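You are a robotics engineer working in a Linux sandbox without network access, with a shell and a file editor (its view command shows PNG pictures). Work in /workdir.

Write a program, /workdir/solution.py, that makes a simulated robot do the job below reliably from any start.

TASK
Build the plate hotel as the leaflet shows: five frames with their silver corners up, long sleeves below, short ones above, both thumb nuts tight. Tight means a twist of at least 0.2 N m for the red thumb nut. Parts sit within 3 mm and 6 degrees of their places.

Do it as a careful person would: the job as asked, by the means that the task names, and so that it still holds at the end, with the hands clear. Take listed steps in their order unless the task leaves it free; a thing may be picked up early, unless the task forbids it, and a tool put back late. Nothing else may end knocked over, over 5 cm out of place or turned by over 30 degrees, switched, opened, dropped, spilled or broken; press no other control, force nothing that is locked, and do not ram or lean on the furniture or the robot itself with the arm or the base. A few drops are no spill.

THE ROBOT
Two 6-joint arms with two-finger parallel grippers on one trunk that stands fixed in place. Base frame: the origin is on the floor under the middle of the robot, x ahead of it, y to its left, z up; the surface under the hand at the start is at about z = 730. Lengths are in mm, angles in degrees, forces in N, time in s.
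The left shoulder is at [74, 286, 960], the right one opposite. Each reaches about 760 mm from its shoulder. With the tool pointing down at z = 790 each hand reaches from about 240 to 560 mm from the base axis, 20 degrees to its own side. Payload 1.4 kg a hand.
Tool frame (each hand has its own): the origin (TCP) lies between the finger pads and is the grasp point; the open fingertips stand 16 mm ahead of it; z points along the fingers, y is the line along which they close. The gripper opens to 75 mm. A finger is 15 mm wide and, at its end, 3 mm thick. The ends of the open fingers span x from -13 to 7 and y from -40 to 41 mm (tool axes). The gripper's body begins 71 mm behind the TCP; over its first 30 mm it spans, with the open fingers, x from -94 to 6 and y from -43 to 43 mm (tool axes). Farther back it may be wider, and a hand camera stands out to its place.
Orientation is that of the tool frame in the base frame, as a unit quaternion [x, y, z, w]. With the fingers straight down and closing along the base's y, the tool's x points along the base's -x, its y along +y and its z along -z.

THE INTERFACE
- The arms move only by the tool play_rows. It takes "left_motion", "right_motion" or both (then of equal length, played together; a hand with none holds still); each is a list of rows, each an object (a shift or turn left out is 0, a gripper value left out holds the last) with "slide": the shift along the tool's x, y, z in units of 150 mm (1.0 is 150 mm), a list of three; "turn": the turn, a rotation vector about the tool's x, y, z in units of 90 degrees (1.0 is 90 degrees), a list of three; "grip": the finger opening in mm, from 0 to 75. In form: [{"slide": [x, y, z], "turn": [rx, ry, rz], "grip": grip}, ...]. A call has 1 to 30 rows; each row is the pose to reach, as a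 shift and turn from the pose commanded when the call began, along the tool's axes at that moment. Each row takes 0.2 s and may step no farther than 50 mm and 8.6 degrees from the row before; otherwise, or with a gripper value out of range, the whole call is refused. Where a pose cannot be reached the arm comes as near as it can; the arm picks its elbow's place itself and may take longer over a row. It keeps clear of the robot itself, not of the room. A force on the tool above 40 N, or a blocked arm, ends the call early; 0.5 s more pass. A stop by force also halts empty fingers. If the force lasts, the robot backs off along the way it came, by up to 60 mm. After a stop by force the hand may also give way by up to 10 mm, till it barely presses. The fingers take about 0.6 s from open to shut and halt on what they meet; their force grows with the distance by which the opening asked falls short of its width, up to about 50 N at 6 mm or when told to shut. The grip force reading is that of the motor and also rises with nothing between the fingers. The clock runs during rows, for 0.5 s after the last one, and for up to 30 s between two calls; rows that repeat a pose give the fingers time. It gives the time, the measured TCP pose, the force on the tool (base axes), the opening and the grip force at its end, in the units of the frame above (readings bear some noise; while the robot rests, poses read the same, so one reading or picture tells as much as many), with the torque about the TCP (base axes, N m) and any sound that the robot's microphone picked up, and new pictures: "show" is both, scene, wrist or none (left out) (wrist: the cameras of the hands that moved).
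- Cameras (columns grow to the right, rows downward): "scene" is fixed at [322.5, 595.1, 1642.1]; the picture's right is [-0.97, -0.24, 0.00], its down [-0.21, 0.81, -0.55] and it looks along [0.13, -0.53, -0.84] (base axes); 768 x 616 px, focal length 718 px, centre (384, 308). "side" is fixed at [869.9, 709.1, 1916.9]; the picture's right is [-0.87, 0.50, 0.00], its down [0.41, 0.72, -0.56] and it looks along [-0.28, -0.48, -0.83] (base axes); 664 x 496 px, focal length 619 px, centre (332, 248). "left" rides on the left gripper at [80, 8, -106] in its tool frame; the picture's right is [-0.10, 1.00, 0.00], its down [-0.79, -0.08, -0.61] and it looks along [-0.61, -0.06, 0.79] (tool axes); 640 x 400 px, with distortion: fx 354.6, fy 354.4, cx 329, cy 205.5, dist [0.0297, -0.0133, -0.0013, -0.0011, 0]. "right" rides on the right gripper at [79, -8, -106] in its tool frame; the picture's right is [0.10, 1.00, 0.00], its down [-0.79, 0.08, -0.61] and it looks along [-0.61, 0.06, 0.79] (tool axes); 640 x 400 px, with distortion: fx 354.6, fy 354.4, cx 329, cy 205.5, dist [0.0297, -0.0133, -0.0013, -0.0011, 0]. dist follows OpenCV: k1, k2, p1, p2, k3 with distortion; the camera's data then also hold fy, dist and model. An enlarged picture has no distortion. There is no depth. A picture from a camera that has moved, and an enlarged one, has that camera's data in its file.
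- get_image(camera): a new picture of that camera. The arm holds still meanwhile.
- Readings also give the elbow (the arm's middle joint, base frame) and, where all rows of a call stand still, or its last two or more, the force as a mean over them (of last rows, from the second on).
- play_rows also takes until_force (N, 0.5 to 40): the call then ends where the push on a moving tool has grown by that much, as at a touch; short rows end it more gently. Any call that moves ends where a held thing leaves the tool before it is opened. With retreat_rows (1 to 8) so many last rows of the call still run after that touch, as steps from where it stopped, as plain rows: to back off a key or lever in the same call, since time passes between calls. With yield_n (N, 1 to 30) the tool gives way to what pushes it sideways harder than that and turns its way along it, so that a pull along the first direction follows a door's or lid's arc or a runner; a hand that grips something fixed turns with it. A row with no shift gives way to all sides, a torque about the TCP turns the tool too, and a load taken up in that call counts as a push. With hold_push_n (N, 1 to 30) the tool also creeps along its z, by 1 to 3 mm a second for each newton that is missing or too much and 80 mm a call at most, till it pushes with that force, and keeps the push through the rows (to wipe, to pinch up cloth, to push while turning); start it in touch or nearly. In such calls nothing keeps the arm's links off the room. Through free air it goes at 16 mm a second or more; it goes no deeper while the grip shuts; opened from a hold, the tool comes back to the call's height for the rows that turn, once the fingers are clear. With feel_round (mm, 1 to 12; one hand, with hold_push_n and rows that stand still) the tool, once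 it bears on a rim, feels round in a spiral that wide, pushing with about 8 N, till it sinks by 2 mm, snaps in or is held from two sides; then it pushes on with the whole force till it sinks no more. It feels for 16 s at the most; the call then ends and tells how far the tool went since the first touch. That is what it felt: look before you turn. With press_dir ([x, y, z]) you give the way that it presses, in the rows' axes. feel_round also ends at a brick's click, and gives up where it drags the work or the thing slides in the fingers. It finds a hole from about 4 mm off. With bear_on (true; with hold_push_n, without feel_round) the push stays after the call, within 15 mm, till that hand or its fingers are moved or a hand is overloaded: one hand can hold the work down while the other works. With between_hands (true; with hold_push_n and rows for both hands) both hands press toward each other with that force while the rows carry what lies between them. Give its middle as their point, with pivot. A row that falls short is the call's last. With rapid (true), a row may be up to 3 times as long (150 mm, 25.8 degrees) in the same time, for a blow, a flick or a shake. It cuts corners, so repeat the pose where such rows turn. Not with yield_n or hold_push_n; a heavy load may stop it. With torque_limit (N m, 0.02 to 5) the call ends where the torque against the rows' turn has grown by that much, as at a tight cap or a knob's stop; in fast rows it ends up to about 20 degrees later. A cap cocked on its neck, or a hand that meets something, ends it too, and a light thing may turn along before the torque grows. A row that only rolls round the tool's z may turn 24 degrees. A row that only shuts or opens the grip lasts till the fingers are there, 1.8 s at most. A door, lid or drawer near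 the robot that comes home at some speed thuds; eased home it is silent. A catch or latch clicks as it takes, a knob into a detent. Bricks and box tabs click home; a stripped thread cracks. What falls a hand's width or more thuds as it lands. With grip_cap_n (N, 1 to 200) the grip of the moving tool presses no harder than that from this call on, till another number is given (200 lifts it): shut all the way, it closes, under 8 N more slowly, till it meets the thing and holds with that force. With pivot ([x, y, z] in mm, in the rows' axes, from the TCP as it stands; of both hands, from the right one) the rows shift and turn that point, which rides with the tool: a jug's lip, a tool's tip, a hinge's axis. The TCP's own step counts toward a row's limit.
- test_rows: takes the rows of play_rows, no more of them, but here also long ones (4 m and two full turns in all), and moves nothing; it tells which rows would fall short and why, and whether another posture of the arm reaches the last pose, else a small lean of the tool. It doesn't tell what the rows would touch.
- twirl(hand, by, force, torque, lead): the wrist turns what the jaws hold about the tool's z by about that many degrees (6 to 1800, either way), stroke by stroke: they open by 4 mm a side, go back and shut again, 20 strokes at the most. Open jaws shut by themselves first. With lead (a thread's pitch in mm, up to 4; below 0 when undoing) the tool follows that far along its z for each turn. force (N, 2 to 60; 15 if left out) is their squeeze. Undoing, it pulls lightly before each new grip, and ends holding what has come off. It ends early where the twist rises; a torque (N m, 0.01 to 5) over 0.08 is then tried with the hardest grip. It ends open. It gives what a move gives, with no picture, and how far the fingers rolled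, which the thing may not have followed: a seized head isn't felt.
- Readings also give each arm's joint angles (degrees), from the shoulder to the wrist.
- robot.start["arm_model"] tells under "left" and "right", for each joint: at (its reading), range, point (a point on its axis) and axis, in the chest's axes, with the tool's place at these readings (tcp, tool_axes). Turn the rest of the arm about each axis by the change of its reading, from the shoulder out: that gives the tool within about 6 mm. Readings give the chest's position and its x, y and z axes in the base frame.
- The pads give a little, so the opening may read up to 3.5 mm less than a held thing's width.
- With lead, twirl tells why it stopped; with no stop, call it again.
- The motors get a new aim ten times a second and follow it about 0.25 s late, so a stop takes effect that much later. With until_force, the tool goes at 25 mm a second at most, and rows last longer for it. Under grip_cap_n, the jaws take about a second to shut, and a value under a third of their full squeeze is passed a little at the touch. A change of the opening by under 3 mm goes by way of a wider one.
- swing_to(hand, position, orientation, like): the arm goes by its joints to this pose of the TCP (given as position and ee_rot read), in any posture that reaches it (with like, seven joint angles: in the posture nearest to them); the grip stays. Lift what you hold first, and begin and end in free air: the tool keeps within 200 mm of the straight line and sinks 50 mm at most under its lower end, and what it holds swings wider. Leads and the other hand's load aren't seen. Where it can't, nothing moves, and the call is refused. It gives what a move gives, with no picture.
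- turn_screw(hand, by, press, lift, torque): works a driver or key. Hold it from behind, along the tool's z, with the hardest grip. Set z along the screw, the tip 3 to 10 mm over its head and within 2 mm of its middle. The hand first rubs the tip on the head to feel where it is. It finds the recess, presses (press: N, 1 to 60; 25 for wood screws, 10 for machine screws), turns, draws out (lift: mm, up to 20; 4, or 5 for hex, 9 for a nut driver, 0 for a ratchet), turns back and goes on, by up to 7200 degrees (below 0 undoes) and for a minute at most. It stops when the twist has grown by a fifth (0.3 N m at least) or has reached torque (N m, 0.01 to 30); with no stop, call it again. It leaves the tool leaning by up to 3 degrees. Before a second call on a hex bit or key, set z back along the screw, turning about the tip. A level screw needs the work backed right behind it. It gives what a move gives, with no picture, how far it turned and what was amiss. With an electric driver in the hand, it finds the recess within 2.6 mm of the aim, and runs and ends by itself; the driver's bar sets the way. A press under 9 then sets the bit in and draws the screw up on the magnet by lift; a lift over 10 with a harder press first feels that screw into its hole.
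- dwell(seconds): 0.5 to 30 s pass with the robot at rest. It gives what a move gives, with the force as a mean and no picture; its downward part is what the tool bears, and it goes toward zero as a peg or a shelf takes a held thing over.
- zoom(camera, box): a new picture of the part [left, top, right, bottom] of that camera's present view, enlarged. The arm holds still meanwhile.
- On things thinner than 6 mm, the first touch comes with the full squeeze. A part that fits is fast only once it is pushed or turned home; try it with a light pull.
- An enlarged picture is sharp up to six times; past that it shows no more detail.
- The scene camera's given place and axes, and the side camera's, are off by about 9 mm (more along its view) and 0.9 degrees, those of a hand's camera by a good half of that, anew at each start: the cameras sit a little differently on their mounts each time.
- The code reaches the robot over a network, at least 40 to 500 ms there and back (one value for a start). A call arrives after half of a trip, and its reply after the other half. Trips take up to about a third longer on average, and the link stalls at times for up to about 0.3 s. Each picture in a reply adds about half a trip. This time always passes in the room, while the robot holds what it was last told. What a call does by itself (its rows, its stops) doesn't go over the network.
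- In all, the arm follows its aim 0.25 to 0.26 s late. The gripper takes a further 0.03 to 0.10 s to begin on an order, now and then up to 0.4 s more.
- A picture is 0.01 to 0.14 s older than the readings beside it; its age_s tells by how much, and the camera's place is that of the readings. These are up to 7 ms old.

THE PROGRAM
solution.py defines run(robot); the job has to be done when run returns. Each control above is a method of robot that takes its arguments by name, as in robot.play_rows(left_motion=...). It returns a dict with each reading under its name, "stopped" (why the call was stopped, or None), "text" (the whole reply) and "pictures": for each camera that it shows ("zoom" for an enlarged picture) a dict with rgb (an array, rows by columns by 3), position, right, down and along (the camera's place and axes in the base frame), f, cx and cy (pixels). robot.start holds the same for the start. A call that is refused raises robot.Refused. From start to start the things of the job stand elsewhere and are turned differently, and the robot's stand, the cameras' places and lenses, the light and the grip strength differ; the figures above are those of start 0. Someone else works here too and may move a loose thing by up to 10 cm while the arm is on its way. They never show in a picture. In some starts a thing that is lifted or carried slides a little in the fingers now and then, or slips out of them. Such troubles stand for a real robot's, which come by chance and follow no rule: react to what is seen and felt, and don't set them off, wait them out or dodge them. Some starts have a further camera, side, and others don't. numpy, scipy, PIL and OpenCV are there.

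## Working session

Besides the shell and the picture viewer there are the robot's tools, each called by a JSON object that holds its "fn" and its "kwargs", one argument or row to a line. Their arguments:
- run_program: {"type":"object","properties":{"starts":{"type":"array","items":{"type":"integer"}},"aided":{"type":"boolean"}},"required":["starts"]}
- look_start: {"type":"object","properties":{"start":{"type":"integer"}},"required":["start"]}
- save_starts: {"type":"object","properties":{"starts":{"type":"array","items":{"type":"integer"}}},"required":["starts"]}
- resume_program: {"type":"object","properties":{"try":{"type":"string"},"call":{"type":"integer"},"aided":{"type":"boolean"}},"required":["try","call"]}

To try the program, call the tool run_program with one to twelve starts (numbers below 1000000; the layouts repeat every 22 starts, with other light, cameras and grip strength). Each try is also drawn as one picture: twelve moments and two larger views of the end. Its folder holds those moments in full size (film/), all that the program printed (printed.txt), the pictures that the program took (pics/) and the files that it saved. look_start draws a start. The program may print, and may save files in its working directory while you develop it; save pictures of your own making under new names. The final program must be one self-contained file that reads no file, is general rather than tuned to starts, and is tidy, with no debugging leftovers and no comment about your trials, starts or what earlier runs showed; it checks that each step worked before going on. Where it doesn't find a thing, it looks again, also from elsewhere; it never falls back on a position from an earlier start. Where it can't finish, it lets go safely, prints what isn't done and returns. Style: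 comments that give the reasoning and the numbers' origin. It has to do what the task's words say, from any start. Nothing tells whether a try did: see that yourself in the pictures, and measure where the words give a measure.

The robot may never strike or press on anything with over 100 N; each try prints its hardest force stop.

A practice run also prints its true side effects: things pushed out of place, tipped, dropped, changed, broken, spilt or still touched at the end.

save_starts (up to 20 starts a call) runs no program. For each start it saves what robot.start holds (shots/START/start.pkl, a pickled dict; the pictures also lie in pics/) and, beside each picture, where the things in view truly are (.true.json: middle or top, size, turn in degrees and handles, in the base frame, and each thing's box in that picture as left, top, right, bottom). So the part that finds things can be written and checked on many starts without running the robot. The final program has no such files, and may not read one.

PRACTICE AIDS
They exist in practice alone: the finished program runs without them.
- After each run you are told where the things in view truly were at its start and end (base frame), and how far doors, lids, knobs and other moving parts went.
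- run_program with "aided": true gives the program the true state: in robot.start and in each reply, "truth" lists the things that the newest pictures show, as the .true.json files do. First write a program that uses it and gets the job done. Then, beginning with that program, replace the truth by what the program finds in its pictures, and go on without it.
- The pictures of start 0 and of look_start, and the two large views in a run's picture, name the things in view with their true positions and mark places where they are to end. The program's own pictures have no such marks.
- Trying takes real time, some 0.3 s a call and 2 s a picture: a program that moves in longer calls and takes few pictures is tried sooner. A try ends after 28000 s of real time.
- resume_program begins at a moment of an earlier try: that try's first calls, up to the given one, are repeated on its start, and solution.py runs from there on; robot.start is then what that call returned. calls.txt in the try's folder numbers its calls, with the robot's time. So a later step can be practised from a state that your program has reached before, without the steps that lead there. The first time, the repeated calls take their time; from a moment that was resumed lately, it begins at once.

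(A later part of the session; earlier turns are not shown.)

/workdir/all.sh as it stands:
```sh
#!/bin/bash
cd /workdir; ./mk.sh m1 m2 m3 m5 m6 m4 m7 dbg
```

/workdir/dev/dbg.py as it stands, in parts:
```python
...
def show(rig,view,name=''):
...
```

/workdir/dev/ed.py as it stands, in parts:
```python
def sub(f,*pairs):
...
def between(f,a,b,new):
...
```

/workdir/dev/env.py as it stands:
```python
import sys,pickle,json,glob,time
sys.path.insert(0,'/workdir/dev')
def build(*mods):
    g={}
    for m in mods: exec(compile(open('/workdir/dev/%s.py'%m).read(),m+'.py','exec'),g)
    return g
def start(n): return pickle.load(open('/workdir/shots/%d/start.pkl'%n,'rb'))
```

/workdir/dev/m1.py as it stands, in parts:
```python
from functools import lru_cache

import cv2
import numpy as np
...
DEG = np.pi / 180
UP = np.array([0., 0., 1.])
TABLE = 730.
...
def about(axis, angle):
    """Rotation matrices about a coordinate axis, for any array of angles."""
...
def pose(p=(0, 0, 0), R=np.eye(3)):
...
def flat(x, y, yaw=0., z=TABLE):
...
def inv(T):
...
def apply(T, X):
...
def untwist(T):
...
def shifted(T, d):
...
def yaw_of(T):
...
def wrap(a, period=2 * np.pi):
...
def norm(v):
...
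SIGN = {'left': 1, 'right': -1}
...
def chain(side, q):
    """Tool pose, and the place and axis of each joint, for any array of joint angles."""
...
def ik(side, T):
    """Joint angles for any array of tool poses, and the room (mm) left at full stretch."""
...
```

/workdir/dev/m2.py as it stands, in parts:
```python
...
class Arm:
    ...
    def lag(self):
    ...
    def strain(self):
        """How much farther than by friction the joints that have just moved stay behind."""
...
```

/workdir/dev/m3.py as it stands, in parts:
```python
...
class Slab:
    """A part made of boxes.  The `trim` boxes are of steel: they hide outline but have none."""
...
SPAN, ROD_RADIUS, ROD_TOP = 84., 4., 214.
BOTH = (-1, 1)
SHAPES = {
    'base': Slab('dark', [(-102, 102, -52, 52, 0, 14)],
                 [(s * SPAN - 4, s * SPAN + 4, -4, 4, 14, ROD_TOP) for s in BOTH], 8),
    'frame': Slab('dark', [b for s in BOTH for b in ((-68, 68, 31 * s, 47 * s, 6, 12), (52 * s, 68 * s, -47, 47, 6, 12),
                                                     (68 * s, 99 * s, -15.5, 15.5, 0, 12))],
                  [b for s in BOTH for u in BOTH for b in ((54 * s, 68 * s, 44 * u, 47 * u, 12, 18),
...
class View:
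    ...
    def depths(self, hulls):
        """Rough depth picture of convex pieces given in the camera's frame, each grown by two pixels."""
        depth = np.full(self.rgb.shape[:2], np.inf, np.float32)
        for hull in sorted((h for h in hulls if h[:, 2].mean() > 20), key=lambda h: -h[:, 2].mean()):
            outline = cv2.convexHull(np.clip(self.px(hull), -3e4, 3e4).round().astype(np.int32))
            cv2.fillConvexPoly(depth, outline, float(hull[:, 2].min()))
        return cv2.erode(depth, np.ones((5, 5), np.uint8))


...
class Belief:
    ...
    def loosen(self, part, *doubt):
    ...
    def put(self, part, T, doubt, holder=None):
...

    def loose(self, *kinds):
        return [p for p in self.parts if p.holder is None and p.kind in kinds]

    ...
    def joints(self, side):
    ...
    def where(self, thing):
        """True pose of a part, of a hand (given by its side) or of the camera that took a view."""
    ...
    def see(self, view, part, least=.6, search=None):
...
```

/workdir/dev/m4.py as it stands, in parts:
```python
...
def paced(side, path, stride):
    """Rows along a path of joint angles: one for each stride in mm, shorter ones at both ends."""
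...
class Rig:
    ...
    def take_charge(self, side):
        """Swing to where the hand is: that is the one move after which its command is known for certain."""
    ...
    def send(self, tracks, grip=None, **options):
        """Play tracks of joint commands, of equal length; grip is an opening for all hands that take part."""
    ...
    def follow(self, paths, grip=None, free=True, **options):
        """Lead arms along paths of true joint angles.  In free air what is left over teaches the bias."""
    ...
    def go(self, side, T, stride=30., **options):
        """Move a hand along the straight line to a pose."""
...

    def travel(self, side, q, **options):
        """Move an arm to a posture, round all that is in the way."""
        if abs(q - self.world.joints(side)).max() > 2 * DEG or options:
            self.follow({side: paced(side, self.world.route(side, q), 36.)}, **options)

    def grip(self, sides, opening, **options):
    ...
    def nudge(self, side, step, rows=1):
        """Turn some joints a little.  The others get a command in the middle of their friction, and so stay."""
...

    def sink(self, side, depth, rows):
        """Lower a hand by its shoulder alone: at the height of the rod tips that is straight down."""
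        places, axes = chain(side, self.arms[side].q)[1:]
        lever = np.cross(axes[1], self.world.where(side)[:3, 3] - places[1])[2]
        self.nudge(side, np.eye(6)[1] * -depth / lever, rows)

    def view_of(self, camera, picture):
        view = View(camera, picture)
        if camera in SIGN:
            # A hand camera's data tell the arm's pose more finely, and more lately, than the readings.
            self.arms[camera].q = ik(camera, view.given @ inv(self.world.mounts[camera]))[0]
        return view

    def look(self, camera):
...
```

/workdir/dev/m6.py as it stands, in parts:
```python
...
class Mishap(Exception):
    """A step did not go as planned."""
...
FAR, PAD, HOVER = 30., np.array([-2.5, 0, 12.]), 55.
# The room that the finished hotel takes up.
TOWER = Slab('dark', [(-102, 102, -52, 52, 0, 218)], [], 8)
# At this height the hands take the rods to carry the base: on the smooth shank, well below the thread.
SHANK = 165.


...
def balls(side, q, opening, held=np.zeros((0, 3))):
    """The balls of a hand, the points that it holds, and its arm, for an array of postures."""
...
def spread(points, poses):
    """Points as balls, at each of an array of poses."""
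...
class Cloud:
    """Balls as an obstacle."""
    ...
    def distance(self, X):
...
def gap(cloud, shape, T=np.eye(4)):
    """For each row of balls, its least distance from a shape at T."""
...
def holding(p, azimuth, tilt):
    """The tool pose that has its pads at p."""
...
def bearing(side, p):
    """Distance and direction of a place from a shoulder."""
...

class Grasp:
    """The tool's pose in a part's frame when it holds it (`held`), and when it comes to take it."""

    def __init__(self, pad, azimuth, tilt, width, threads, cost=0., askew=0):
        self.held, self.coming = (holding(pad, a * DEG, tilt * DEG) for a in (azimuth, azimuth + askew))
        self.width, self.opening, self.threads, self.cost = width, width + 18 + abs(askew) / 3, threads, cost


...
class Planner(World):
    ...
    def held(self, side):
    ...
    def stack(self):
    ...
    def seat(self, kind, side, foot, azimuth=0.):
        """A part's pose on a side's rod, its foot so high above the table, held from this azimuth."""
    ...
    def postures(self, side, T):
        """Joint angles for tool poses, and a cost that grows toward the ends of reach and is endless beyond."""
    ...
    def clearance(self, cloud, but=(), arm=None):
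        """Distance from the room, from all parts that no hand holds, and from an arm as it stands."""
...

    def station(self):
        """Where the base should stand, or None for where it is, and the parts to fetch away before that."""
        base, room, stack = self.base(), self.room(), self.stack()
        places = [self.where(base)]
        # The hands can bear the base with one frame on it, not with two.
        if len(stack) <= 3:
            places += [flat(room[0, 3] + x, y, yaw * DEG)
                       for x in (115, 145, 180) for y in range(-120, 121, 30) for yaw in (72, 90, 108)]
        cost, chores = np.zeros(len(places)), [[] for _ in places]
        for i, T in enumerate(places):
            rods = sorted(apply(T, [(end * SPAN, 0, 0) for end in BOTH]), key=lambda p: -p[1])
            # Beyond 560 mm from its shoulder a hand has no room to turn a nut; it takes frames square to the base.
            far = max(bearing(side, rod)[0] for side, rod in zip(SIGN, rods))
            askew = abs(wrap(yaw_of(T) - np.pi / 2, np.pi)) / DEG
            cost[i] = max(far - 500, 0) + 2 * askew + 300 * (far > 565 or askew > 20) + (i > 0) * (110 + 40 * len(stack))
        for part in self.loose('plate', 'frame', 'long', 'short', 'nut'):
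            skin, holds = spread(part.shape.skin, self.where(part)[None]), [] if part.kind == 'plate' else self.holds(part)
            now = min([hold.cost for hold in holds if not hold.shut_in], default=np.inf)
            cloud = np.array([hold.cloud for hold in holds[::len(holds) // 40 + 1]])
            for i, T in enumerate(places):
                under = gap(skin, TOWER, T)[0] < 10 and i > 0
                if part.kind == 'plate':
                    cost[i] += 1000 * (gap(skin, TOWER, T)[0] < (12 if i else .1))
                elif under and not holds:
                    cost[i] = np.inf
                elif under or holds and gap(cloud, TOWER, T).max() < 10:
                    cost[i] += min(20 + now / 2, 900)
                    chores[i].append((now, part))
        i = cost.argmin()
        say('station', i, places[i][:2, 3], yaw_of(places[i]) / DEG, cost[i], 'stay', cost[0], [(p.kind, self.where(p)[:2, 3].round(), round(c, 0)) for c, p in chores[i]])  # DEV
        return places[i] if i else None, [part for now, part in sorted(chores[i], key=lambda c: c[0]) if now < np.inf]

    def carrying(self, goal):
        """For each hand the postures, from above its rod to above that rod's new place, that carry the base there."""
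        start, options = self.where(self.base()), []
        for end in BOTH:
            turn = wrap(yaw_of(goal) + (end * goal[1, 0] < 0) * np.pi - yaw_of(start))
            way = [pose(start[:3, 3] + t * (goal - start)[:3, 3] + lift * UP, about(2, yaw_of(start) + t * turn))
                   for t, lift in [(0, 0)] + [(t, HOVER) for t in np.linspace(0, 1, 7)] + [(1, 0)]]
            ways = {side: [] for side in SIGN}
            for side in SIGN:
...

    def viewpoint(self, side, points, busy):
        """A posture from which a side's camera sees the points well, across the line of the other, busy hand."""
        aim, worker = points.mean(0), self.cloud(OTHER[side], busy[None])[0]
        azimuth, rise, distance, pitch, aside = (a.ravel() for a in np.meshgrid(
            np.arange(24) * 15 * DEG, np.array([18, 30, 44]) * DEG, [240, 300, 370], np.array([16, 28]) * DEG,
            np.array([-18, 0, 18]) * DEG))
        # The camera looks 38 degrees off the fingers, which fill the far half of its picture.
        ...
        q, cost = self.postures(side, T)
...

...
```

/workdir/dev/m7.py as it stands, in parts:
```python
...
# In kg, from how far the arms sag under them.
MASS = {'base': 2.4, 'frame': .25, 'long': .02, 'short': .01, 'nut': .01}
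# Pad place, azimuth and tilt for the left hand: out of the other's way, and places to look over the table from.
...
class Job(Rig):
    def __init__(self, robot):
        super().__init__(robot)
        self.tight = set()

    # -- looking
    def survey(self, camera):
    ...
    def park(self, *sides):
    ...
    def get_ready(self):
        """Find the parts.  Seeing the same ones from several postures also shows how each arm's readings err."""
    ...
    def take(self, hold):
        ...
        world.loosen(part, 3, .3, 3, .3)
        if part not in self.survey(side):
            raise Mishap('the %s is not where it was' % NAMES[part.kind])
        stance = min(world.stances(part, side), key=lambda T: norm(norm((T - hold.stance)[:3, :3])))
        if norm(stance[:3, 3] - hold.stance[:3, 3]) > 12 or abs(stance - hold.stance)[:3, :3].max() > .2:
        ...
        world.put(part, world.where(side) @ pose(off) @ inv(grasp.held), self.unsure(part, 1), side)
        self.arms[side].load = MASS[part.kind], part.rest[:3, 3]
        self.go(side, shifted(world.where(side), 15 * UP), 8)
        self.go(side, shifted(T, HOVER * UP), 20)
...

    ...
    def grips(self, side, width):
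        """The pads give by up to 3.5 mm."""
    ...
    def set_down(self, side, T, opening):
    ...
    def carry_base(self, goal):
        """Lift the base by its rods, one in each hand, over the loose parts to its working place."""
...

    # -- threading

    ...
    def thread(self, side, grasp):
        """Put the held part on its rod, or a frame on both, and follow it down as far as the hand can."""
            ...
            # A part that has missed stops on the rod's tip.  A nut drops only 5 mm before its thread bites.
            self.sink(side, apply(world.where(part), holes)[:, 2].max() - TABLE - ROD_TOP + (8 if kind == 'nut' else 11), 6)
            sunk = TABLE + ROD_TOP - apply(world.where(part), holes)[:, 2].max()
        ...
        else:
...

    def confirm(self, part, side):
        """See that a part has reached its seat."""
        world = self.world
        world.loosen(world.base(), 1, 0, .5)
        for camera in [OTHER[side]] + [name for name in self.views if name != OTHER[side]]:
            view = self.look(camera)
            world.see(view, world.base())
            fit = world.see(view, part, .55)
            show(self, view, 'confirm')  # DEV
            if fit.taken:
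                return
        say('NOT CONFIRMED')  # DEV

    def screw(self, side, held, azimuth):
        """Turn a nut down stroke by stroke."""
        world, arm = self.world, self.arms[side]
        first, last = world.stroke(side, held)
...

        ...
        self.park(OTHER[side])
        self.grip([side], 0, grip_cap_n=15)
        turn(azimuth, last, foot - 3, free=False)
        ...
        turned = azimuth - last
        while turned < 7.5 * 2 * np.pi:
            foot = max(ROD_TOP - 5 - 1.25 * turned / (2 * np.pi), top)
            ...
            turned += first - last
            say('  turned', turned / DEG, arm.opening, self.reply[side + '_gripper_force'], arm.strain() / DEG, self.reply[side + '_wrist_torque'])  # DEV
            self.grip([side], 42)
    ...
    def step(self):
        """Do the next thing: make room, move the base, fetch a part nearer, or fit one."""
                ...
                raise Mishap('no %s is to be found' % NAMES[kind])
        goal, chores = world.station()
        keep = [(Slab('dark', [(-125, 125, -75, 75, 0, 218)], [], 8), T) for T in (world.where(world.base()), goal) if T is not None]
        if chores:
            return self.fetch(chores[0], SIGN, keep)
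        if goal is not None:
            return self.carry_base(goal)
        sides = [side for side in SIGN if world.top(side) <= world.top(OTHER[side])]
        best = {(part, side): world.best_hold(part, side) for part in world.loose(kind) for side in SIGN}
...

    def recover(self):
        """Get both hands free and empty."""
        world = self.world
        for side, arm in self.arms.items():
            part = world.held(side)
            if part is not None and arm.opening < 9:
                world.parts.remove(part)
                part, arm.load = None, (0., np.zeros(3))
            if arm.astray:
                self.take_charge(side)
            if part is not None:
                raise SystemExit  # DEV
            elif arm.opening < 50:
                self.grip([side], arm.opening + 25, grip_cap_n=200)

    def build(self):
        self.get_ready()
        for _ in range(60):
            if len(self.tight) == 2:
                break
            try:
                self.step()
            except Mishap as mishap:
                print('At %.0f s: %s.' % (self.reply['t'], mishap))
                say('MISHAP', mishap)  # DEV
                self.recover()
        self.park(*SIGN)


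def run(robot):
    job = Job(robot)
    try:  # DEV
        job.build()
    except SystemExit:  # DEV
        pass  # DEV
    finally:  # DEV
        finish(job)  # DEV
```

```bash
cd /workdir/dev; cat dry.py; cat lay.py; for i in $(seq 0 21); do echo "$i: $(grep -h -m1 'station' /tmp/dry_$i.txt | cut -c1-230)"; done; cat ed.py
```

```text
"""offline dry run: perfect arms, perfect belief"""
from env import *
import io,contextlib
g=build('m1','m2','m3','m5','m6','m4','m7','dbg');globals().update(g)
from lay import layout
g['show']=lambda *a:None
PLATE=[(409,30),(410,30),(410,30),(360,-70),(460,-20),(409,30),(360,30),(409,30),(410,30),(310,30),(409,-20),(360,-20),(409,30),(410,-70),(409,30),(409,30),(410,30),(360,-20),(360,30),(409,-70),(409,-20),(310,30)]
class F: taken=True
class Dry(Job):
    def __init__(s,n,seed=0):
        st=start(n);s.robot=None
        class R: start=st
        super().__init__(R);w=s.world;s.rows=0;s.ev=[];s.worst=99
        w.see=w.see_rod=lambda *a,**k:F;w.see_fingers=lambda v:F;w.survey=lambda v:list(w.parts);w.slack=lambda side,q:0*q
        w.put(Part('plate'),flat(*PLATE[n%22],np.pi/2),(0,));rng=np.random.default_rng(seed)
        L=layout(n%22);mv=rng.integers(len(L)) if seed else -1
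        for i,t in enumerate(L):
            k=KIND[t['name']];c=np.array(t['centre'],float)
            R_=about(2,t['yaw']*DEG)
            if t['tilt']>45: R_=about(2,LY[n%22]*DEG)@about(1,np.pi/2)
            p=Part(k);w.put(p,pose(c-R_[:,2]*HALFH[k],R_),(0,))
            if i==mv: moved=p
        if seed:
            for _ in range(200):
                a=rng.uniform(0,7);T=shifted(w.where(moved),rng.uniform(50,100)*np.array([np.cos(a),np.sin(a),0]));T[2,3]-=w.floor(w.middle(moved))-TABLE if moved.kind!='base' else 0
                if w.on_table(apply(T,moved.shape.skin),15).all() and all(gap(spread(moved.shape.skin,T[None]),TOWER if o.kind=='base' else o.shape,w.where(o))[0]>12 and (moved.kind!='base' or gap(spread(o.shape.skin,w.where(o)[None]),TOWER,T)[0]>12) for o in w.parts if o is not moved) and min(bearing(x,T[:3,3])[0] for x in SIGN)<max(690,min(bearing(x,w.where(moved)[:3,3])[0] for x in SIGN)):
                    w.put(moved,T,(0,));s.ev.append('[%s>%d,%d]'%(moved.kind,*T[:2,3]));break
    def recover(s): raise SystemExit
    def take_charge(s,side): s.arms[side].astray=False
    def look(s,c): return s.views[c]
    def zoom(s,c,*a): return s.views[c]
    def follow(s,paths,grip=None,free=True,**o):
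        for side,p in paths.items():
            p=np.array(p);s.rows+=len(p)+4
            if (p<LOW).any() or (p>HIGH).any(): say('LIMIT',side,(p.min(0)/DEG,p.max(0)/DEG));s.ev.append('LIMIT')
            s.arms[side].q=s.arms[side].command=p[-1]
            if grip is not None: s.arms[side].opening=grip
        NOW[0]=s.rows*.2
    def grip(s,sides,opening,**o):
        for side in sides: s.arms[side].opening=opening or s.width
    def nudge(s,side,step,rows=1): s.arms[side].q=s.arms[side].q+step
    def take(s,h): s.width=h.grasp.width;s.ev.append('%s%s%d'%(h.side[0].upper(),h.part.kind[0],round(np.arccos(-(h.stance@h.grasp.coming)[2,2])/DEG)));super().take(h)
    def set_down(s,*a): s.ev[-1]='('+s.ev[-1]+')';super().set_down(*a)
    def carry_base(s,T): s.width=8;s.ev.append('BASE%d,%d,%d'%(*T[:2,3],yaw_of(T)/DEG));super().carry_base(T)
LY={0:0,1:0,6:0,12:0}
def lying_yaws():
    for n in LY:
        s=start(n+22 if n==12 else n);arms={k:Arm(k,s) for k in SIGN};B=World(arms);V={k:View(k,p) for k,p in s['pictures'].items()}
        for k in SIGN: B.mounts[k]=inv(arms[k].read_pose)@V[k].given;B.see_fingers(V[k])
        for k in ('scene','side','left','right'):
            if k in V: B.survey(V[k])
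        print(n,[(p.kind,np.arctan2(*B.where(p)[1::-1,2])/DEG) for p in B.parts if abs(B.where(p)[2,2])<.7])
if __name__=='__main__':
    if sys.argv[1]=='y': lying_yaws();sys.exit()
    for a in sys.argv[1:]:
        n,seed=(list(map(int,a.split(':')))+[0])[:2];g['OUT'][0]=open('/tmp/dry_%s.txt'%a,'w');t0=time.time();j=Dry(n,seed);buf=io.StringIO()
        try:
            with contextlib.redirect_stdout(buf): j.build()
        except SystemExit: pass
        print(a,'OK' if len(j.tight)==2 else 'FAIL '+buf.getvalue().strip(),'%ds cpu%d'%(j.rows*.2,time.time()-t0),' '.join(j.ev),flush=True)
import json,sys,pickle,numpy as np
def layout(n):
    L={}
    import glob
    for f in glob.glob('/workdir/shots/%d/pics/*.true.json'%n)+glob.glob('/workdir/shots/%d/pics/*.true.json'%(n+22)):
        j=json.load(open(f))
        for t in (j if isinstance(j,list) else j.get('things') or j.get('truth')):
            L.setdefault((t['name'],tuple(np.round(np.array(t['centre'])/8))),t)
    out=[]
    for t in L.values():
        if not any(u['name']==t['name'] and np.linalg.norm(np.subtract(u['centre'],t['centre']))<6 for u in out): out.append(t)
    return sorted(out,key=lambda t:t['name'])
if __name__=='__main__':
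    for n in map(int,sys.argv[1:]):
        print(n,'; '.join('%s %d,%d,%d y%d%s'%(t['name'].split()[0 if 'sleeve' in t['name'] else -1],*t['centre'],t['yaw'],' T%d'%t['tilt'] if t['tilt']>1 else '') for t in layout(n)))
0:   31.4 station 14 [519.   0.] 90.0 121.79 stay 509.04 [('long', array([454.,  42.]), 15.0), ('frame', array([ 490., -168.]), 6.0)]
1:   31.2 station 11 [520. -30.] 90.0 123.04 stay 166.92 [('long', array([454., -49.]), 21.0)]
2:   31.4 station 14 [520.   0.] 90.0 98.7 stay 1003.07 [('long', array([677.,  -5.]), 13.0)]
3:   31.4 station 0 [496. -67.] -87.0 22.17 stay 22.17 []
4:   30.6 station 27 [575. 120.] 108.0 608.1 stay 2196.61 [('frame', array([561., 256.]), 6.0)]
5:   31.2 station 17 [524.  30.] 90.0 135.18 stay 487.21 []
6:   30.8 station 0 [498.  18.] -86.0 87.44 stay 87.44 [('long', array([598.,  17.]), 3.0), ('long', array([627., -31.]), 6.0), ('short', array([406.,  60.]), 24.0)]
7:   31.8 station 11 [524. -30.] 90.0 158.43 stay 1297.14 [('frame', array([ 464., -231.]), 7.0)]
8:   30.6 station 14 [520.   0.] 90.0 93.02 stay 428.73 [('long', array([491.,  25.]), 1.0)]
9:   31.2 station 0 [454.   6.] -90.0 21.3 stay 21.3 [('long', array([552., -61.]), 3.0)]
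10:   31.4 station 0 [568.  -3.] -91.0 83.82 stay 83.82 []
11:   31.8 station 0 [480. -31.] -90.0 21.52 stay 21.52 [('short', array([569.,  42.]), 3.0)]
12:   31.4 station 17 [519.  30.] 90.0 112.02 stay 744.75 [('long', array([509., -65.]), 2.0)]
13:   30.4 station 8 [520. -60.] 90.0 135.41 stay 508.0 [('short', array([490.,  11.]), 1.0)]
14:   31.4 station 41 [549.   0.] 90.0 111.87 stay 440.83 []
15:   31.4 station 17 [519.  30.] 90.0 91.15 stay 598.26 []
16:   31.0 station 11 [520. -30.] 90.0 92.47 stay 664.73 []
17:   31.6 station 0 [496. -51.] -82.0 40.75 stay 40.75 [('long', array([620., -73.]), 4.0)]
18:   31.2 station 0 [464.  30.] -93.0 6.0 stay 6.0 []
19:   31.4 station 14 [519.   0.] 90.0 70.93 stay 720.22 []
20:   30.4 station 14 [519.   0.] 90.0 121.46 stay 432.93 [('long', array([689., -20.]), 20.0), ('long', array([484.,  79.]), 1.0)]
21:   31.6 station 0 [455.  30.] -90.0 0.0 stay 0.0 []
def sub(f,*pairs):
    s=open('/workdir/dev/'+f).read()
    for a,b in zip(pairs[::2],pairs[1::2]):
        assert s.count(a)==1,(f,s.count(a),a)
        s=s.replace(a,b)
    open('/workdir/dev/'+f,'w').write(s)
def between(f,a,b,new):
    s=open('/workdir/dev/'+f).read()
    assert s.count(a)==1,(f,s.count(a),a)
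    i=s.index(a);j=s.index(b,i+1) if b else len(s)
    open('/workdir/dev/'+f,'w').write(s[:i]+new+s[j:])
```

```bash
cd /workdir/dev
cat > /tmp/p1.py <<'EOF'
import sys;sys.path.insert(0,'/workdir/dev')
from ed import *
sub('m3.py','''        depth = np.full(self.rgb.shape[:2], np.inf, np.float32)
        for hull in sorted((h for h in hulls if h[:, 2].mean() > 20), key=lambda h: -h[:, 2].mean()):
''','''        depth = np.full(self.rgb.shape[:2], np.inf, np.float32)
        for hull in sorted((h for h in hulls if h[:, 2].max() > 20), key=lambda h: -h[:, 2].mean()):
            # What reaches behind the camera is cut off just before it.
            a, b = hull[hull[:, 2] > 20, None], hull[hull[:, 2] <= 20]
            hull = np.r_[a[:, 0], (a + (b - a) * (a[..., 2:] - 20) / (a - b)[..., 2:]).reshape(-1, 3)]
''')
sub('m6.py','''# At this height the hands take the rods to carry the base: on the smooth shank, well below the thread.
SHANK = 165.
''','')
sub('m6.py','''class Grasp:
''','''def sweep(start, goal, turn):
    """Poses on the way along the table from one place to another, with this turn on the way."""
    t = np.linspace(0, 1, 9)
    return pose(start[:3, 3] + np.outer(t, (goal - start)[:3, 3]), about(2, yaw_of(start) + t * turn))


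class Haul:
    """How a hand holds one of the rods to drag the base.  A rod is round, so the hand need not turn with it."""

    def __init__(self, side, end, height, tilt, aside):
        self.side, self.pad, self.tilt, self.aside = side, np.array([end * SPAN, 0, height, 1]), tilt * DEG, aside * DEG

    def poses(self, way, back=0.):
        """Tool poses for poses of the base; with `back`, so many mm before the rod."""
        pads = (way @ self.pad)[..., :3]
        azimuth = bearing(self.side, pads)[1] + self.aside
        return holding(pads - back * about(2, azimuth)[..., 0] + back / 3 * UP, azimuth, self.tilt)


class Grasp:
''')
between('m6.py','    def station(self):','    def viewpoint(','''    def station(self):
        """The way along which to drag the base, with the hands' hauls, and the parts to fetch away before that.

        Where the base may stay there are no hauls."""
        start, room = self.where(self.base()), self.room()
        goals = [flat(room[0, 3] + x, y, yaw * DEG)
                 for x in (115, 145, 180) for y in range(-120, 121, 30) for yaw in (72, 90, 108)]
        turns = [(T, wrap(yaw_of(T) + half - yaw_of(start))) for T in goals for half in (0, np.pi)]
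        ways = np.array([sweep(start, start, 0)] + [sweep(start, T, turn) for T, turn in turns if abs(turn) < 115 * DEG])
        cost, chores = np.zeros(len(ways)), [[] for _ in ways]
        for i, T in enumerate(ways[:, -1]):
            rods = sorted(apply(T, [(end * SPAN, 0, 0) for end in BOTH]), key=lambda p: -p[1])
            # Beyond 560 mm from its shoulder a hand has no room to turn a nut; it takes frames square to the base.
            far = max(bearing(side, rod)[0] for side, rod in zip(SIGN, rods))
            askew = abs(wrap(yaw_of(T) - np.pi / 2, np.pi)) / DEG
            cost[i] = max(far - 500, 0) + 2 * askew + 300 * (far > 565 or askew > 20)
        cost[1:] += 110 + 40 * len(self.stack()) + norm(ways[1:, -1] - start)[:, :3].sum(1) / 20
        for part in self.loose('plate', 'frame', 'long', 'short', 'nut'):
            gaps = TOWER.distance(spread(apply(self.where(part), part.shape.skin), inv(ways.reshape(-1, 4, 4)))[..., :3])
            gaps = gaps.min(1).reshape(len(ways), -1)
            swept = gaps.min(1) < np.minimum(10, gaps[:, 0] - 2)
            if part.kind == 'plate':
                cost[swept] = np.inf
                continue
            holds = self.holds(part)
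            now = min([hold.cost for hold in holds if not hold.shut_in], default=np.inf)
            cloud = np.array([hold.cloud for hold in holds[::len(holds) // 40 + 1]])
            for i in np.flatnonzero(np.isfinite(cost)):
                if swept[i] or holds and gap(cloud, TOWER, ways[i, -1]).max() < 10:
                    cost[i] += min(20 + now / 2, 900)
                    chores[i].append((now, part))
        for i in cost.argsort()[:np.isfinite(cost).sum()]:
            first = [part for now, part in sorted(chores[i], key=lambda chore: chore[0]) if now < np.inf]
            hauls = self.hauls(ways[i], first) if i else None
            if hauls or i == 0:
                say('station', i, ways[i, -1, :2, 3], yaw_of(ways[i, -1]) / DEG, cost[i], 'best', cost.min(), 'stay', cost[0], [(p.kind, self.where(p)[:2, 3].round(), round(c, 0)) for c, p in chores[i]])  # DEV
                return ways[i], hauls, first

    def hauls(self, way, but):
        """How both hands can drag the base along a way, once the parts `but` are gone; None if they can't.

        The lower they hold the rods the less the base tips, but the nearer the cameras come to the table."""
        options, own = {side: [] for side in SIGN}, [self.base()] + self.stack()
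        heights = [h for h in (90, 110, 135, 165, 195) if h > max(map(self.top, SIGN)) + 25]
        for side in SIGN:
            for height, tilt, aside in product(heights, (42, 50, 58, 64), (-20, 0, 20)):
                haul = Haul(side, np.sign(way[-1, 1, 0]) * SIGN[side], height, tilt, aside)
                q, cost = self.postures(side, np.r_[haul.poses(way[:1], 45), haul.poses(way), haul.poses(way[-1:], 45)])
                if np.isfinite(cost).all():
                    cloud = balls(side, q, 40)
                    if min(gap(c[None], SHAPES['base'], T)[0] for c, T in zip(cloud[1:], way)) > 5:
                        spare = self.clearance(cloud, but + own).min()
                        options[side].append((cost.max() + height / 4 + 3 * max(15 - spare, 0), haul, cloud, spare))
        pairs = product(*([option for option in options[side] if option[3] > 6] for side in SIGN))
        for a, b in sorted(pairs, key=lambda pair: pair[0][0] + pair[1][0])[:150]:
            if all(gap(x[None], Cloud(y))[0] > 20 for x, y in zip(a[2], b[2])):
                return a[1], b[1]
        return None

''')
sub('m1.py','from functools import lru_cache\n','from functools import lru_cache\nfrom itertools import product\n')
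sub('m7.py',"MASS = {'base': 2.4, 'frame'","MASS = {'frame'")
between('m7.py','    def carry_base(','    # -- threading','''    def drag(self, way, hauls):
        """Slide the base to its working place by its rods.  At over 2 kg it is too heavy to lift at full reach."""
        world, base, goal = self.world, self.world.base(), way[-1]
        say('drag', way[0, :3, 3], yaw_of(way[0]) / DEG, goal[:3, 3], yaw_of(goal) / DEG, [(h.pad, round(h.tilt / DEG), round(h.aside / DEG)) for h in hauls])  # DEV
        for haul in hauls:
            self.travel(haul.side, ik(haul.side, haul.poses(way[0], 45))[0], grip=40)
            world.loosen(base, 2, 0, 1)
            self.survey(haul.side)
        aim = world.where(world.base())
        if abs(aim - way[0])[:3, 3].max() > 8 or abs(wrap(yaw_of(aim) - yaw_of(way[0]))) > .1:
            raise Mishap('the base has been moved')
        self.together({haul.side: haul.poses(aim[None]) for haul in hauls}, 12)
        self.grip(SIGN, 0, grip_cap_n=25)
        say('  shut', [a.opening for a in self.arms.values()])  # DEV
        if not all(self.grips(side, 2 * ROD_RADIUS) for side in SIGN):
            raise Mishap('the fingers missed a rod')
        # The soft arms leave the base some centimetres behind, so they aim beyond the goal by what is missing.
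        now, turn = aim, wrap(yaw_of(way[4]) - yaw_of(aim)) + wrap(yaw_of(goal) - yaw_of(way[4]))
        for _ in range(3):
            leg = sweep(aim, shifted(aim, (goal - now)[:3, 3]), turn)
            self.together({haul.side: haul.poses(leg[1:]) for haul in hauls}, 9, free=False)
            a, b = (apply(world.where(haul.side), PAD) for haul in sorted(hauls, key=lambda haul: haul.pad[0]))
            aim, now = leg[-1], flat(*(a + b)[:2] / 2, np.arctan2(*(b - a)[1::-1]))
            turn = wrap(yaw_of(goal) - yaw_of(now))
            world.put(base, now, (5, .1, 3, .05))
            say('  dragged', (goal - now)[:3, 3], turn / DEG, a, b, [arm.lag() / DEG for arm in self.arms.values()])  # DEV
            if norm((goal - now)[:3, 3]) < 6 and abs(turn) < 3 * DEG or norm((aim - now)[:3, 3]) > 35:
                break
        self.together({haul.side: haul.poses(now[None]) for haul in hauls}, 9, free=False)
        self.grip(SIGN, 40, grip_cap_n=200)
        self.together({haul.side: haul.poses(now[None], 45) for haul in hauls}, 15)
        for side in SIGN:
            self.survey(side)

''')
sub('m7.py','''        goal, chores = world.station()
        keep = [(Slab('dark', [(-125, 125, -75, 75, 0, 218)], [], 8), T) for T in (world.where(world.base()), goal) if T is not None]
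''','''        way, hauls, chores = world.station()
        keep = [(YARD, T) for T in (way[::2] if hauls else way[:1])]
''','''        if goal is not None:
            return self.carry_base(goal)
''','''        if hauls:
            return self.drag(way, hauls)
''')
sub('m6.py','''# The room that the finished hotel takes up.
TOWER = Slab('dark', [(-102, 102, -52, 52, 0, 218)], [], 8)
''','''# The room that the finished hotel takes up, and the room round it in which nothing is set down.
TOWER, YARD = (Slab('dark', [(-102 - m, 102 + m, -52 - m, 52 + m, 0, 218)], [], 8) for m in (0, 23))
''')
sub('m4.py','''    def travel(self, side, q, **options):''','''    def together(self, poses, stride, **options):
        """Move both hands in step through equally many poses."""
        paths = {side: np.r_[[self.world.joints(side)], ik(side, T)[0]] for side, T in poses.items()}
        rows = max(len(paced(side, path, stride)) for side, path in paths.items())
        t = np.interp(np.arange(1, rows + 1), [0, rows - 1, rows], [0, 1 - .3 / rows, 1])
        self.follow({side: np.stack([np.interp(t, np.linspace(0, 1, len(q)), q) for q in path.T], -1)
                     for side, path in paths.items()}, **options)

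    def travel(self, side, q, **options):''')
sub('dry.py',"    def carry_base(s,T): s.width=8;s.ev.append('BASE%d,%d,%d'%(*T[:2,3],yaw_of(T)/DEG));super().carry_base(T)",
"    def drag(s,way,h): T=way[-1];s.width=8;s.ev.append('BASE%d,%d,%d@%d,%d'%(*T[:2,3],yaw_of(T)/DEG,h[0].pad[2],h[1].pad[2]));super().drag(way,h)")
EOF
python3 /tmp/p1.py; export OMP_NUM_THREADS=1; (python3 dry.py 0 1 2 4 5 7 8 > /tmp/a.txt 2>&1 &  python3 dry.py 12 13 14 15 16 19 20 > /tmp/b.txt 2>&1; wait); cat /tmp/a.txt /tmp/b.txt | cut -c1-330
```

```text
0 OK 864s cpu26 (Rf34) (Ll10) BASE524,0,90@90,90 Lf40 Rl38 Ll38 Lf40 Rl38 Ll0 Rf40 Ls38 Rs38 Lf40 Rs38 Ls38 (Rf45) Rf40 Rn38 Ln38
1 OK 883s cpu29 (Ls44) (Rl20) (Ll50) Lf40 Ll10 Rl38 Lf40 Ll38 Rl38 Rf40 Ls38 Rs38 Lf40 Rs38 Ls38 (Rf50) Rf40 Rn38 Ln38
2 OK 823s cpu27 (Rl56) BASE525,0,-90@90,90 Lf34 Rl38 Ll38 Rf34 Rl38 Ll38 Lf40 Ls38 Rs38 Rf40 Ls50 Rs44 Lf40 Ln38 Rn38
4 OK 930s cpu30 (Lf34) BASE575,120,-72@90,90 (Rs54) (Rl58) BASE575,0,-90@90,90 Lf40 Ll38 Rl38 Lf40 Rl38 Ll38 Rf40 Rs38 Ls38 Lf40 Rs38 Ls50 (Rf50) Rf40 Rn44 (Rn38) Ln44
5 OK 809s cpu23 BASE524,30,-89@90,90 Lf34 Rl38 Ll38 Lf40 Rl38 Ll38 Rf40 Rs38 Ls38 Lf40 Rs38 Ls38 Rf40 Rn38 Ln38
7 OK 851s cpu26 (Rf34) BASE524,-30,-90@90,90 Lf40 Rl38 Ll38 Rf40 Rl38 Ll38 Lf40 Ls50 Rs38 Lf40 Rs38 Ls38 (Rf50) Rf34 Rn38 (Rn38) Ln38
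8 OK 817s cpu25 (Ll38) BASE525,0,90@90,90 Lf40 Ll38 Rl38 Lf40 Ll38 Rl38 Rf40 Rs38 Ls38 Lf40 Rs38 Ls38 Rf50 Ln38 Rn38
12 OK 848s cpu24 (Rl38) BASE554,30,-108@90,90 Lf40 Ll44 Rl38 Lf40 Rl38 Ll38 Lf40 Rs38 Ls38 Rf40 Ls0 Rs38 Rf40 Rn38 Ln38
13 OK 816s cpu26 (Ls38) BASE525,-60,89@90,90 Rf40 Rl50 Ll38 Lf40 Rl38 Ll38 Lf40 Rs38 Ls38 Lf40 Rs38 Ls38 Rf45 Rn38 Ln38
14 OK 826s cpu26 BASE554,0,-89@90,90 Lf40 Rl38 Ll38 Lf40 Rl38 Ll38 Rf40 Rs38 Ls38 Lf40 Rs38 Ls38 (Rf50) Rf40 Rn38 Ln38
15 OK 833s cpu25 BASE554,0,90@90,90 Lf40 Rl38 Ll38 Lf40 Rl38 Ll38 Rf40 Ls38 Rs38 Lf40 Rs38 Ls38 (Rf50) Rf40 Rn38 Ln38
16 OK 843s cpu24 BASE555,-30,89@90,90 Rf40 Ll44 Rl38 Lf40 Rl38 Ll38 Lf40 Ls38 Rs38 Lf40 Rs38 Ls38 (Rf40) Rf40 Rn38 Ln50
19 OK 827s cpu21 BASE554,-30,90@90,90 Lf40 Rl38 Ll38 Lf40 Rl38 Ll38 Rf40 Rs38 Ls38 Lf40 Rs44 Ls38 Rf45 Rn38 Ln44
20 OK 834s cpu26 (Ll38) (Rl50) BASE524,0,-90@90,90 Lf40 Rl38 Ll38 Rf40 Rl38 Ll38 Lf40 Rs38 Ls38 Lf40 Rs38 Ls38 Rf45 Rn38 Ln50
```

```bash
cd /workdir/dev; cat > /tmp/p2.py <<'EOF'
import sys;sys.path.insert(0,'/workdir/dev')
from ed import *
between('m4.py','    def sink(','    def view_of(','''    def sink(self, side, depth):
        """Lower a hand by its shoulder alone: at the height of the rod tips that is straight down.

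        What is missing then is added twice more, which presses with some 3 N each time."""
        arm, height = self.arms[side], lambda: apply(self.world.where(side), PAD)[2]
        places, axes = chain(side, arm.q)[1:]
        down = np.eye(6)[1] / -np.cross(axes[1], self.world.where(side)[:3, 3] - places[1])[2]
        goal = height() - depth
        self.nudge(side, depth * down, 6)
        for _ in range(2):
            say('   sink short', height() - goal, arm.lag() / DEG)  # DEV
            if height() > goal + 3:
                self.send({side: arm.command + np.outer([.3, .6, 1], min(height() - goal, 9) * down)})

''')
sub('m7.py',"(8 if kind == 'nut' else 11), 6)","(7 if kind == 'nut' else 11))")
between('m7.py','    def confirm(','    def screw(','''    def confirm(self, part, side):
        """See that a part has reached its seat."""
        world = self.world
        points = apply(world.where(part), part.shape.skin[::len(part.shape.skin) // 12])
        for camera in (OTHER[side], side):
            self.travel(camera, world.viewpoint(camera, points, world.joints(OTHER[camera])), grip=75)
            world.loosen(world.base(), 1, 0, .5)
            view = self.look(camera)
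            world.see(view, world.base())
            fit = world.see(view, part, .55)
            show(self, view, 'confirm')  # DEV
            if fit.taken:
                return
        say('NOT CONFIRMED')  # DEV

''')
sub('m7.py',"grip_cap_n=15","grip_cap_n=20","while turned < 7.5 * 2","while turned < 7 * 2",
"say('  turned', turned / DEG, arm.opening, self.reply[side + '_gripper_force'], arm.strain() / DEG,","say('  turned', turned / DEG, arm.opening, self.reply[side + '_gripper_force'], arm.strain() / DEG, untwist(inv(world.seat('nut', side, foot, last)) @ world.where(side) @ inv(held)) / np.repeat([1, DEG], 3),")
sub('m7.py','''        if part not in self.survey(side):
            raise''','''        if part not in self.survey(side):
            world.forget(part)
            raise''','''        self.arms[side].load = MASS[part.kind], part.rest[:3, 3]
''','''        self.arms[side].load, self.taken_from = (MASS[part.kind], part.rest[:3, 3]), stance
''','        self.tight = set()\n','        self.tight, self.taken_from = set(), None\n')
sub('m3.py','''    def loose(self, *kinds):''','''    def forget(self, part):
        self.parts = [p for p in self.parts if p is not part]

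    def loose(self, *kinds):''')
between('m7.py','    def recover(','def run(','''    def recover(self):
        """Get both hands free and empty: a part that is still held goes back to where it was taken."""
        world = self.world
        for side, arm in self.arms.items():
            part = world.held(side)
            if part is not None and arm.opening < 9:
                world.forget(part)
                part, arm.load = None, (0., np.zeros(3))
            if part is None and arm.opening < 50:
                self.grip([side], arm.opening + 25, grip_cap_n=200)
            if arm.astray:
                self.take_charge(side)
        for side, arm in self.arms.items():
            part, T = world.held(side), world.where(side)
            if part is not None:
                low = TABLE + ROD_TOP + 15 - apply(world.where(part), part.shape.skin)[:, 2].min()
                if low > 0 and gap(spread(part.shape.skin, world.where(part)[None]), TOWER, world.where(world.base()))[0] < 1:
                    self.go(side, shifted(T, low * UP), 12, free=False)
                self.set_down(side, self.taken_from, arm.opening + 18)
        self.park(*SIGN)

    def build(self):
        self.get_ready()
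        mishaps = 0
        while len(self.tight) < 2:
            try:
                self.step()
            except Mishap as mishap:
                print('At %.0f s: %s.' % (self.reply['t'], mishap))
                say('MISHAP', mishap)  # DEV
                mishaps += 1
                if mishaps > 4: raise SystemExit  # DEV
                self.recover()
        self.park(*SIGN)


''')
EOF
python3 /tmp/p2.py; cd ..; ./all.sh; cd dev; export OMP_NUM_THREADS=1; python3 dry.py 9 | cut -c1-300
```

```text
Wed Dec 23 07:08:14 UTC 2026Traceback (most recent call last):
  File "/workdir/dev/dry.py", line 58, in <module>
    with contextlib.redirect_stdout(buf): j.build()
                                          ~~~~~~~^^
  File "m7.py", line 351, in build
    self.step()
    ~~~~~~~~~^^
  File "m7.py", line 323, in step
    self.thread(side, hold.grasp)
    ~~~~~~~~~~~^^^^^^^^^^^^^^^^^^
  File "m7.py", line 250, in thread
    self.confirm(part, side)
    ~~~~~~~~~~~~^^^^^^^^^^^^
  File "m7.py", line 255, in confirm
    points = apply(world.where(part), part.shape.skin[::len(part.shape.skin) // 12])
                                      ~~~~~~~~~~~~~~~^^^^^^^^^^^^^^^^^^^^^^^^^^^^^^
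ValueError: slice step cannot be zero
```

{"fn": "run_program", "kwargs": {
  "starts": [9,19,2],
  "aided": true
}}

```text
start 9: the program crashed; ended at 206 s after 125 calls; force stops 0; side effects: none; picture: runs/018_start9/film.png
truly, at the start (base frame, mm): hotel base middle [454.0, 6.0, 837.0], turned -90.0 degrees; plate frame middle [539.0, 243.0, 739.0], turned -85.0 degrees; long sleeve middle [552.0, -61.0, 750.0], turned 6.0 degrees; long sleeve middle [315.0, 80.0, 756.0], turned 40.0 degrees; plate frame middle [688.0, -276.0, 739.0], turned 72.0 degrees; long sleeve middle [582.0, 18.0, 750.0], turned 32.0 degrees; long sleeve middle [323.0, -147.0, 750.0], turned -149.0 degrees; plate frame middle [405.0, 304.0, 739.0], turned -86.0 degrees; short sleeve middle [367.0, -21.0, 742.0], turned -81.0 degrees; short sleeve middle [228.0, 103.0, 742.0], turned 135.0 degrees; plate frame middle [405.0, -220.0, 739.0], turned -89.0 degrees; short sleeve middle [259.0, -235.0, 742.0], turned 166.0 degrees; short sleeve middle [597.0, -61.0, 742.0], turned -68.0 degrees; plate frame middle [278.0, 267.0, 739.0], turned -85.0 degrees; red thumb nut middle [590.0, -124.0, 738.0], turned 159.0 degrees; red thumb nut middle [312.0, -202.0, 738.0], turned -153.0 degrees
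truly, at the end (base frame, mm): hotel base middle [454.0, 6.0, 837.0], turned -90.0 degrees; plate frame middle [539.0, 243.0, 739.0], turned -85.0 degrees; long sleeve middle [450.0, 167.0, 750.0], turned -9.0 degrees; long sleeve middle [454.0, 91.0, 776.0], turned 52.0 degrees; plate frame middle [688.0, -276.0, 739.0], turned 72.0 degrees; long sleeve middle [582.0, 18.0, 750.0], turned 32.0 degrees; long sleeve middle [323.0, -147.0, 750.0], turned -149.0 degrees; plate frame middle [455.0, 6.0, 753.0], turned -90.0 degrees; short sleeve middle [367.0, -21.0, 742.0], turned -81.0 degrees; short sleeve middle [228.0, 103.0, 742.0], turned 135.0 degrees; plate frame middle [405.0, -220.0, 739.0], turned -89.0 degrees; short sleeve middle [259.0, -235.0, 742.0], turned 166.0 degrees; short sleeve middle [597.0, -61.0, 742.0], turned -68.0 degrees; plate frame middle [278.0, 267.0, 739.0], turned -85.0 degrees; red thumb nut middle [590.0, -124.0, 738.0], turned 159.0 degrees; red thumb nut middle [312.0, -202.0, 738.0], turned -153.0 degrees
At 101 s: a move was stopped: stopped in row 5 (left hand): the held thing left the tool; the commanded pose is now the measured one.
stack 2 tight set() t 206.0
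Traceback (most recent call last):
  File "solution.py", line 1862, in run
    job.build()
    ~~~~~~~~~^^
  File "solution.py", line 1849, in build
    self.step()
    ~~~~~~~~~^^
  File "solution.py", line 1821, in step
    self.thread(side, hold.grasp)
    ~~~~~~~~~~~^^^^^^^^^^^^^^^^^^
  File "solution.py", line 1748, in thread
    self.confirm(part, side)
    ~~~~~~~~~~~~^^^^^^^^^^^^
  File "solution.py", line 1753, in confirm
    points = apply(world.where(part), part.shape.skin[::len(part.shape.skin) // 12])
                                      ~~~~~~~~~~~~~~~^^^^^^^^^^^^^^^^^^^^^^^^^^^^^^
ValueError: slice step cannot be zero

start 19: the program crashed; ended at 248 s after 133 calls; force stops 0; side effects: none; picture: runs/018_start19/film.png
truly, at the start (base frame, mm): hotel base middle [590.0, -37.0, 837.0], turned 176.0 degrees; plate frame middle [631.0, 167.0, 739.0], turned -84.0 degrees; long sleeve middle [593.0, -174.0, 750.0], turned 124.0 degrees; long sleeve middle [333.0, -14.0, 750.0], turned 63.0 degrees; plate frame middle [745.0, -332.0, 739.0], turned 58.0 degrees; long sleeve middle [333.0, -223.0, 750.0], turned -126.0 degrees; long sleeve middle [323.0, -181.0, 750.0], turned -91.0 degrees; plate frame middle [508.0, 216.0, 739.0], turned -91.0 degrees; short sleeve middle [408.0, -96.0, 748.0], turned -65.0 degrees; short sleeve middle [688.0, -163.0, 742.0], turned 31.0 degrees; plate frame middle [566.0, -332.0, 739.0], turned -76.0 degrees; short sleeve middle [335.0, -103.0, 742.0], turned 152.0 degrees; short sleeve middle [399.0, -422.0, 742.0], turned 78.0 degrees; plate frame middle [377.0, 165.0, 739.0], turned -99.0 degrees; red thumb nut middle [425.0, -223.0, 738.0], turned -103.0 degrees; red thumb nut middle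 [380.0, -331.0, 738.0], turned -155.0 degrees
truly, at the end (base frame, mm): hotel base middle [527.0, -40.0, 837.0], turned 102.0 degrees; plate frame middle [631.0, 167.0, 739.0], turned -84.0 degrees; long sleeve middle [544.0, -123.0, 776.0], turned 136.0 degrees; long sleeve middle [333.0, -14.0, 750.0], turned 63.0 degrees; plate frame middle [745.0, -332.0, 739.0], turned 58.0 degrees; long sleeve middle [333.0, -223.0, 750.0], turned -126.0 degrees; long sleeve middle [323.0, -181.0, 750.0], turned -91.0 degrees; plate frame middle [508.0, 216.0, 739.0], turned -91.0 degrees; short sleeve middle [688.0, -163.0, 742.0], turned 31.0 degrees; plate frame middle [526.0, -40.0, 753.0], turned -78.0 degrees; short sleeve middle [335.0, -103.0, 742.0], turned 152.0 degrees; short sleeve middle [399.0, -422.0, 742.0], turned 78.0 degrees; plate frame middle [377.0, 165.0, 739.0], turned -99.0 degrees; red thumb nut middle [425.0, -223.0, 738.0], turned -103.0 degrees; red thumb nut middle [380.0, -331.0, 738.0], turned -155.0 degrees; leaflet middle [857.0, 80.0, 863.0], turned -95.0 degrees
truly, parts that move: spray bottle trigger turns from 0 (shut) to 20 (open) degrees: -0 at the start, -0 to -0 on the way, -0 at the end
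At 72 s: a move was stopped: stopped in row 11 (right hand): the held thing left the tool; the commanded pose is now the measured one.
At 105 s: a move was stopped: stopped in row 10 (left hand): the held thing left the tool; the commanded pose is now the measured one.
stack 2 tight set() t 247.8
Traceback (most recent call last):
  File "solution.py", line 1862, in run
    job.build()
    ~~~~~~~~~^^
  File "solution.py", line 1849, in build
    self.step()
    ~~~~~~~~~^^
  File "solution.py", line 1821, in step
    self.thread(side, hold.grasp)
    ~~~~~~~~~~~^^^^^^^^^^^^^^^^^^
  File "solution.py", line 1748, in thread
    self.confirm(part, side)
    ~~~~~~~~~~~~^^^^^^^^^^^^
  File "solution.py", line 1753, in confirm
    points = apply(world.where(part), part.shape.skin[::len(part.shape.skin) // 12])
                                      ~~~~~~~~~~~~~~~^^^^^^^^^^^^^^^^^^^^^^^^^^^^^^
ValueError: slice step cannot be zero

start 2: the program crashed; ended at 224 s after 141 calls; force stops 0; side effects: none; picture: runs/018_start2/film.png
truly, at the start (base frame, mm): hotel base middle [523.0, 40.0, 837.0], turned -87.0 degrees; plate frame middle [661.0, 323.0, 739.0], turned -94.0 degrees; long sleeve middle [416.0, -181.0, 750.0], turned 7.0 degrees; long sleeve middle [388.0, -136.0, 750.0], turned 177.0 degrees; plate frame middle [605.0, -234.0, 739.0], turned 82.0 degrees; long sleeve middle [677.0, -5.0, 750.0], turned 51.0 degrees; long sleeve middle [370.0, -182.0, 750.0], turned 132.0 degrees; plate frame middle [533.0, 345.0, 739.0], turned 89.0 degrees; short sleeve middle [434.0, -29.0, 748.0], turned 52.0 degrees; short sleeve middle [413.0, 51.0, 748.0], turned -85.0 degrees; plate frame middle [427.0, -317.0, 739.0], turned 48.0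 degrees; short sleeve middle [623.0, 124.0, 742.0], turned 51.0 degrees; short sleeve middle [678.0, 59.0, 742.0], turned 77.0 degrees; plate frame middle [385.0, 305.0, 739.0], turned -115.0 degrees; red thumb nut middle [437.0, -130.0, 738.0], turned 146.0 degrees; red thumb nut middle [301.0, -4.0, 738.0], turned -161.0 degrees
truly, at the end (base frame, mm): hotel base middle [523.0, 40.0, 837.0], turned -87.0 degrees; plate frame middle [661.0, 323.0, 739.0], turned -94.0 degrees; long sleeve middle [528.0, -43.0, 776.0], turned 17.0 degrees; long sleeve middle [388.0, -136.0, 750.0], turned 177.0 degrees; plate frame middle [605.0, -234.0, 739.0], turned 82.0 degrees; long sleeve middle [327.0, -63.0, 750.0], turned 81.0 degrees; long sleeve middle [370.0, -182.0, 750.0], turned 132.0 degrees; plate frame middle [533.0, 345.0, 739.0], turned 89.0 degrees; short sleeve middle [434.0, -29.0, 748.0], turned 52.0 degrees; short sleeve middle [413.0, 51.0, 748.0], turned -85.0 degrees; plate frame middle [427.0, -317.0, 739.0], turned 48.0 degrees; short sleeve middle [328.0, 38.0, 742.0], turned 21.0 degrees; short sleeve middle [351.0, -3.0, 742.0], turned 93.0 degrees; plate frame middle [523.0, 40.0, 753.0], turned -87.0 degrees; red thumb nut middle [437.0, -130.0, 738.0], turned 146.0 degrees; red thumb nut middle [301.0, -4.0, 738.0], turned -161.0 degrees
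stack 2 tight set() t 224.3
Traceback (most recent call last):
  File "solution.py", line 1862, in run
    job.build()
    ~~~~~~~~~^^
  File "solution.py", line 1849, in build
    self.step()
    ~~~~~~~~~^^
  File "solution.py", line 1821, in step
    self.thread(side, hold.grasp)
    ~~~~~~~~~~~^^^^^^^^^^^^^^^^^^
  File "solution.py", line 1748, in thread
    self.confirm(part, side)
    ~~~~~~~~~~~~^^^^^^^^^^^^
  File "solution.py", line 1753, in confirm
    points = apply(world.where(part), part.shape.skin[::len(part.shape.skin) // 12])
                                      ~~~~~~~~~~~~~~~^^^^^^^^^^^^^^^^^^^^^^^^^^^^^^
ValueError: slice step cannot be zero
```

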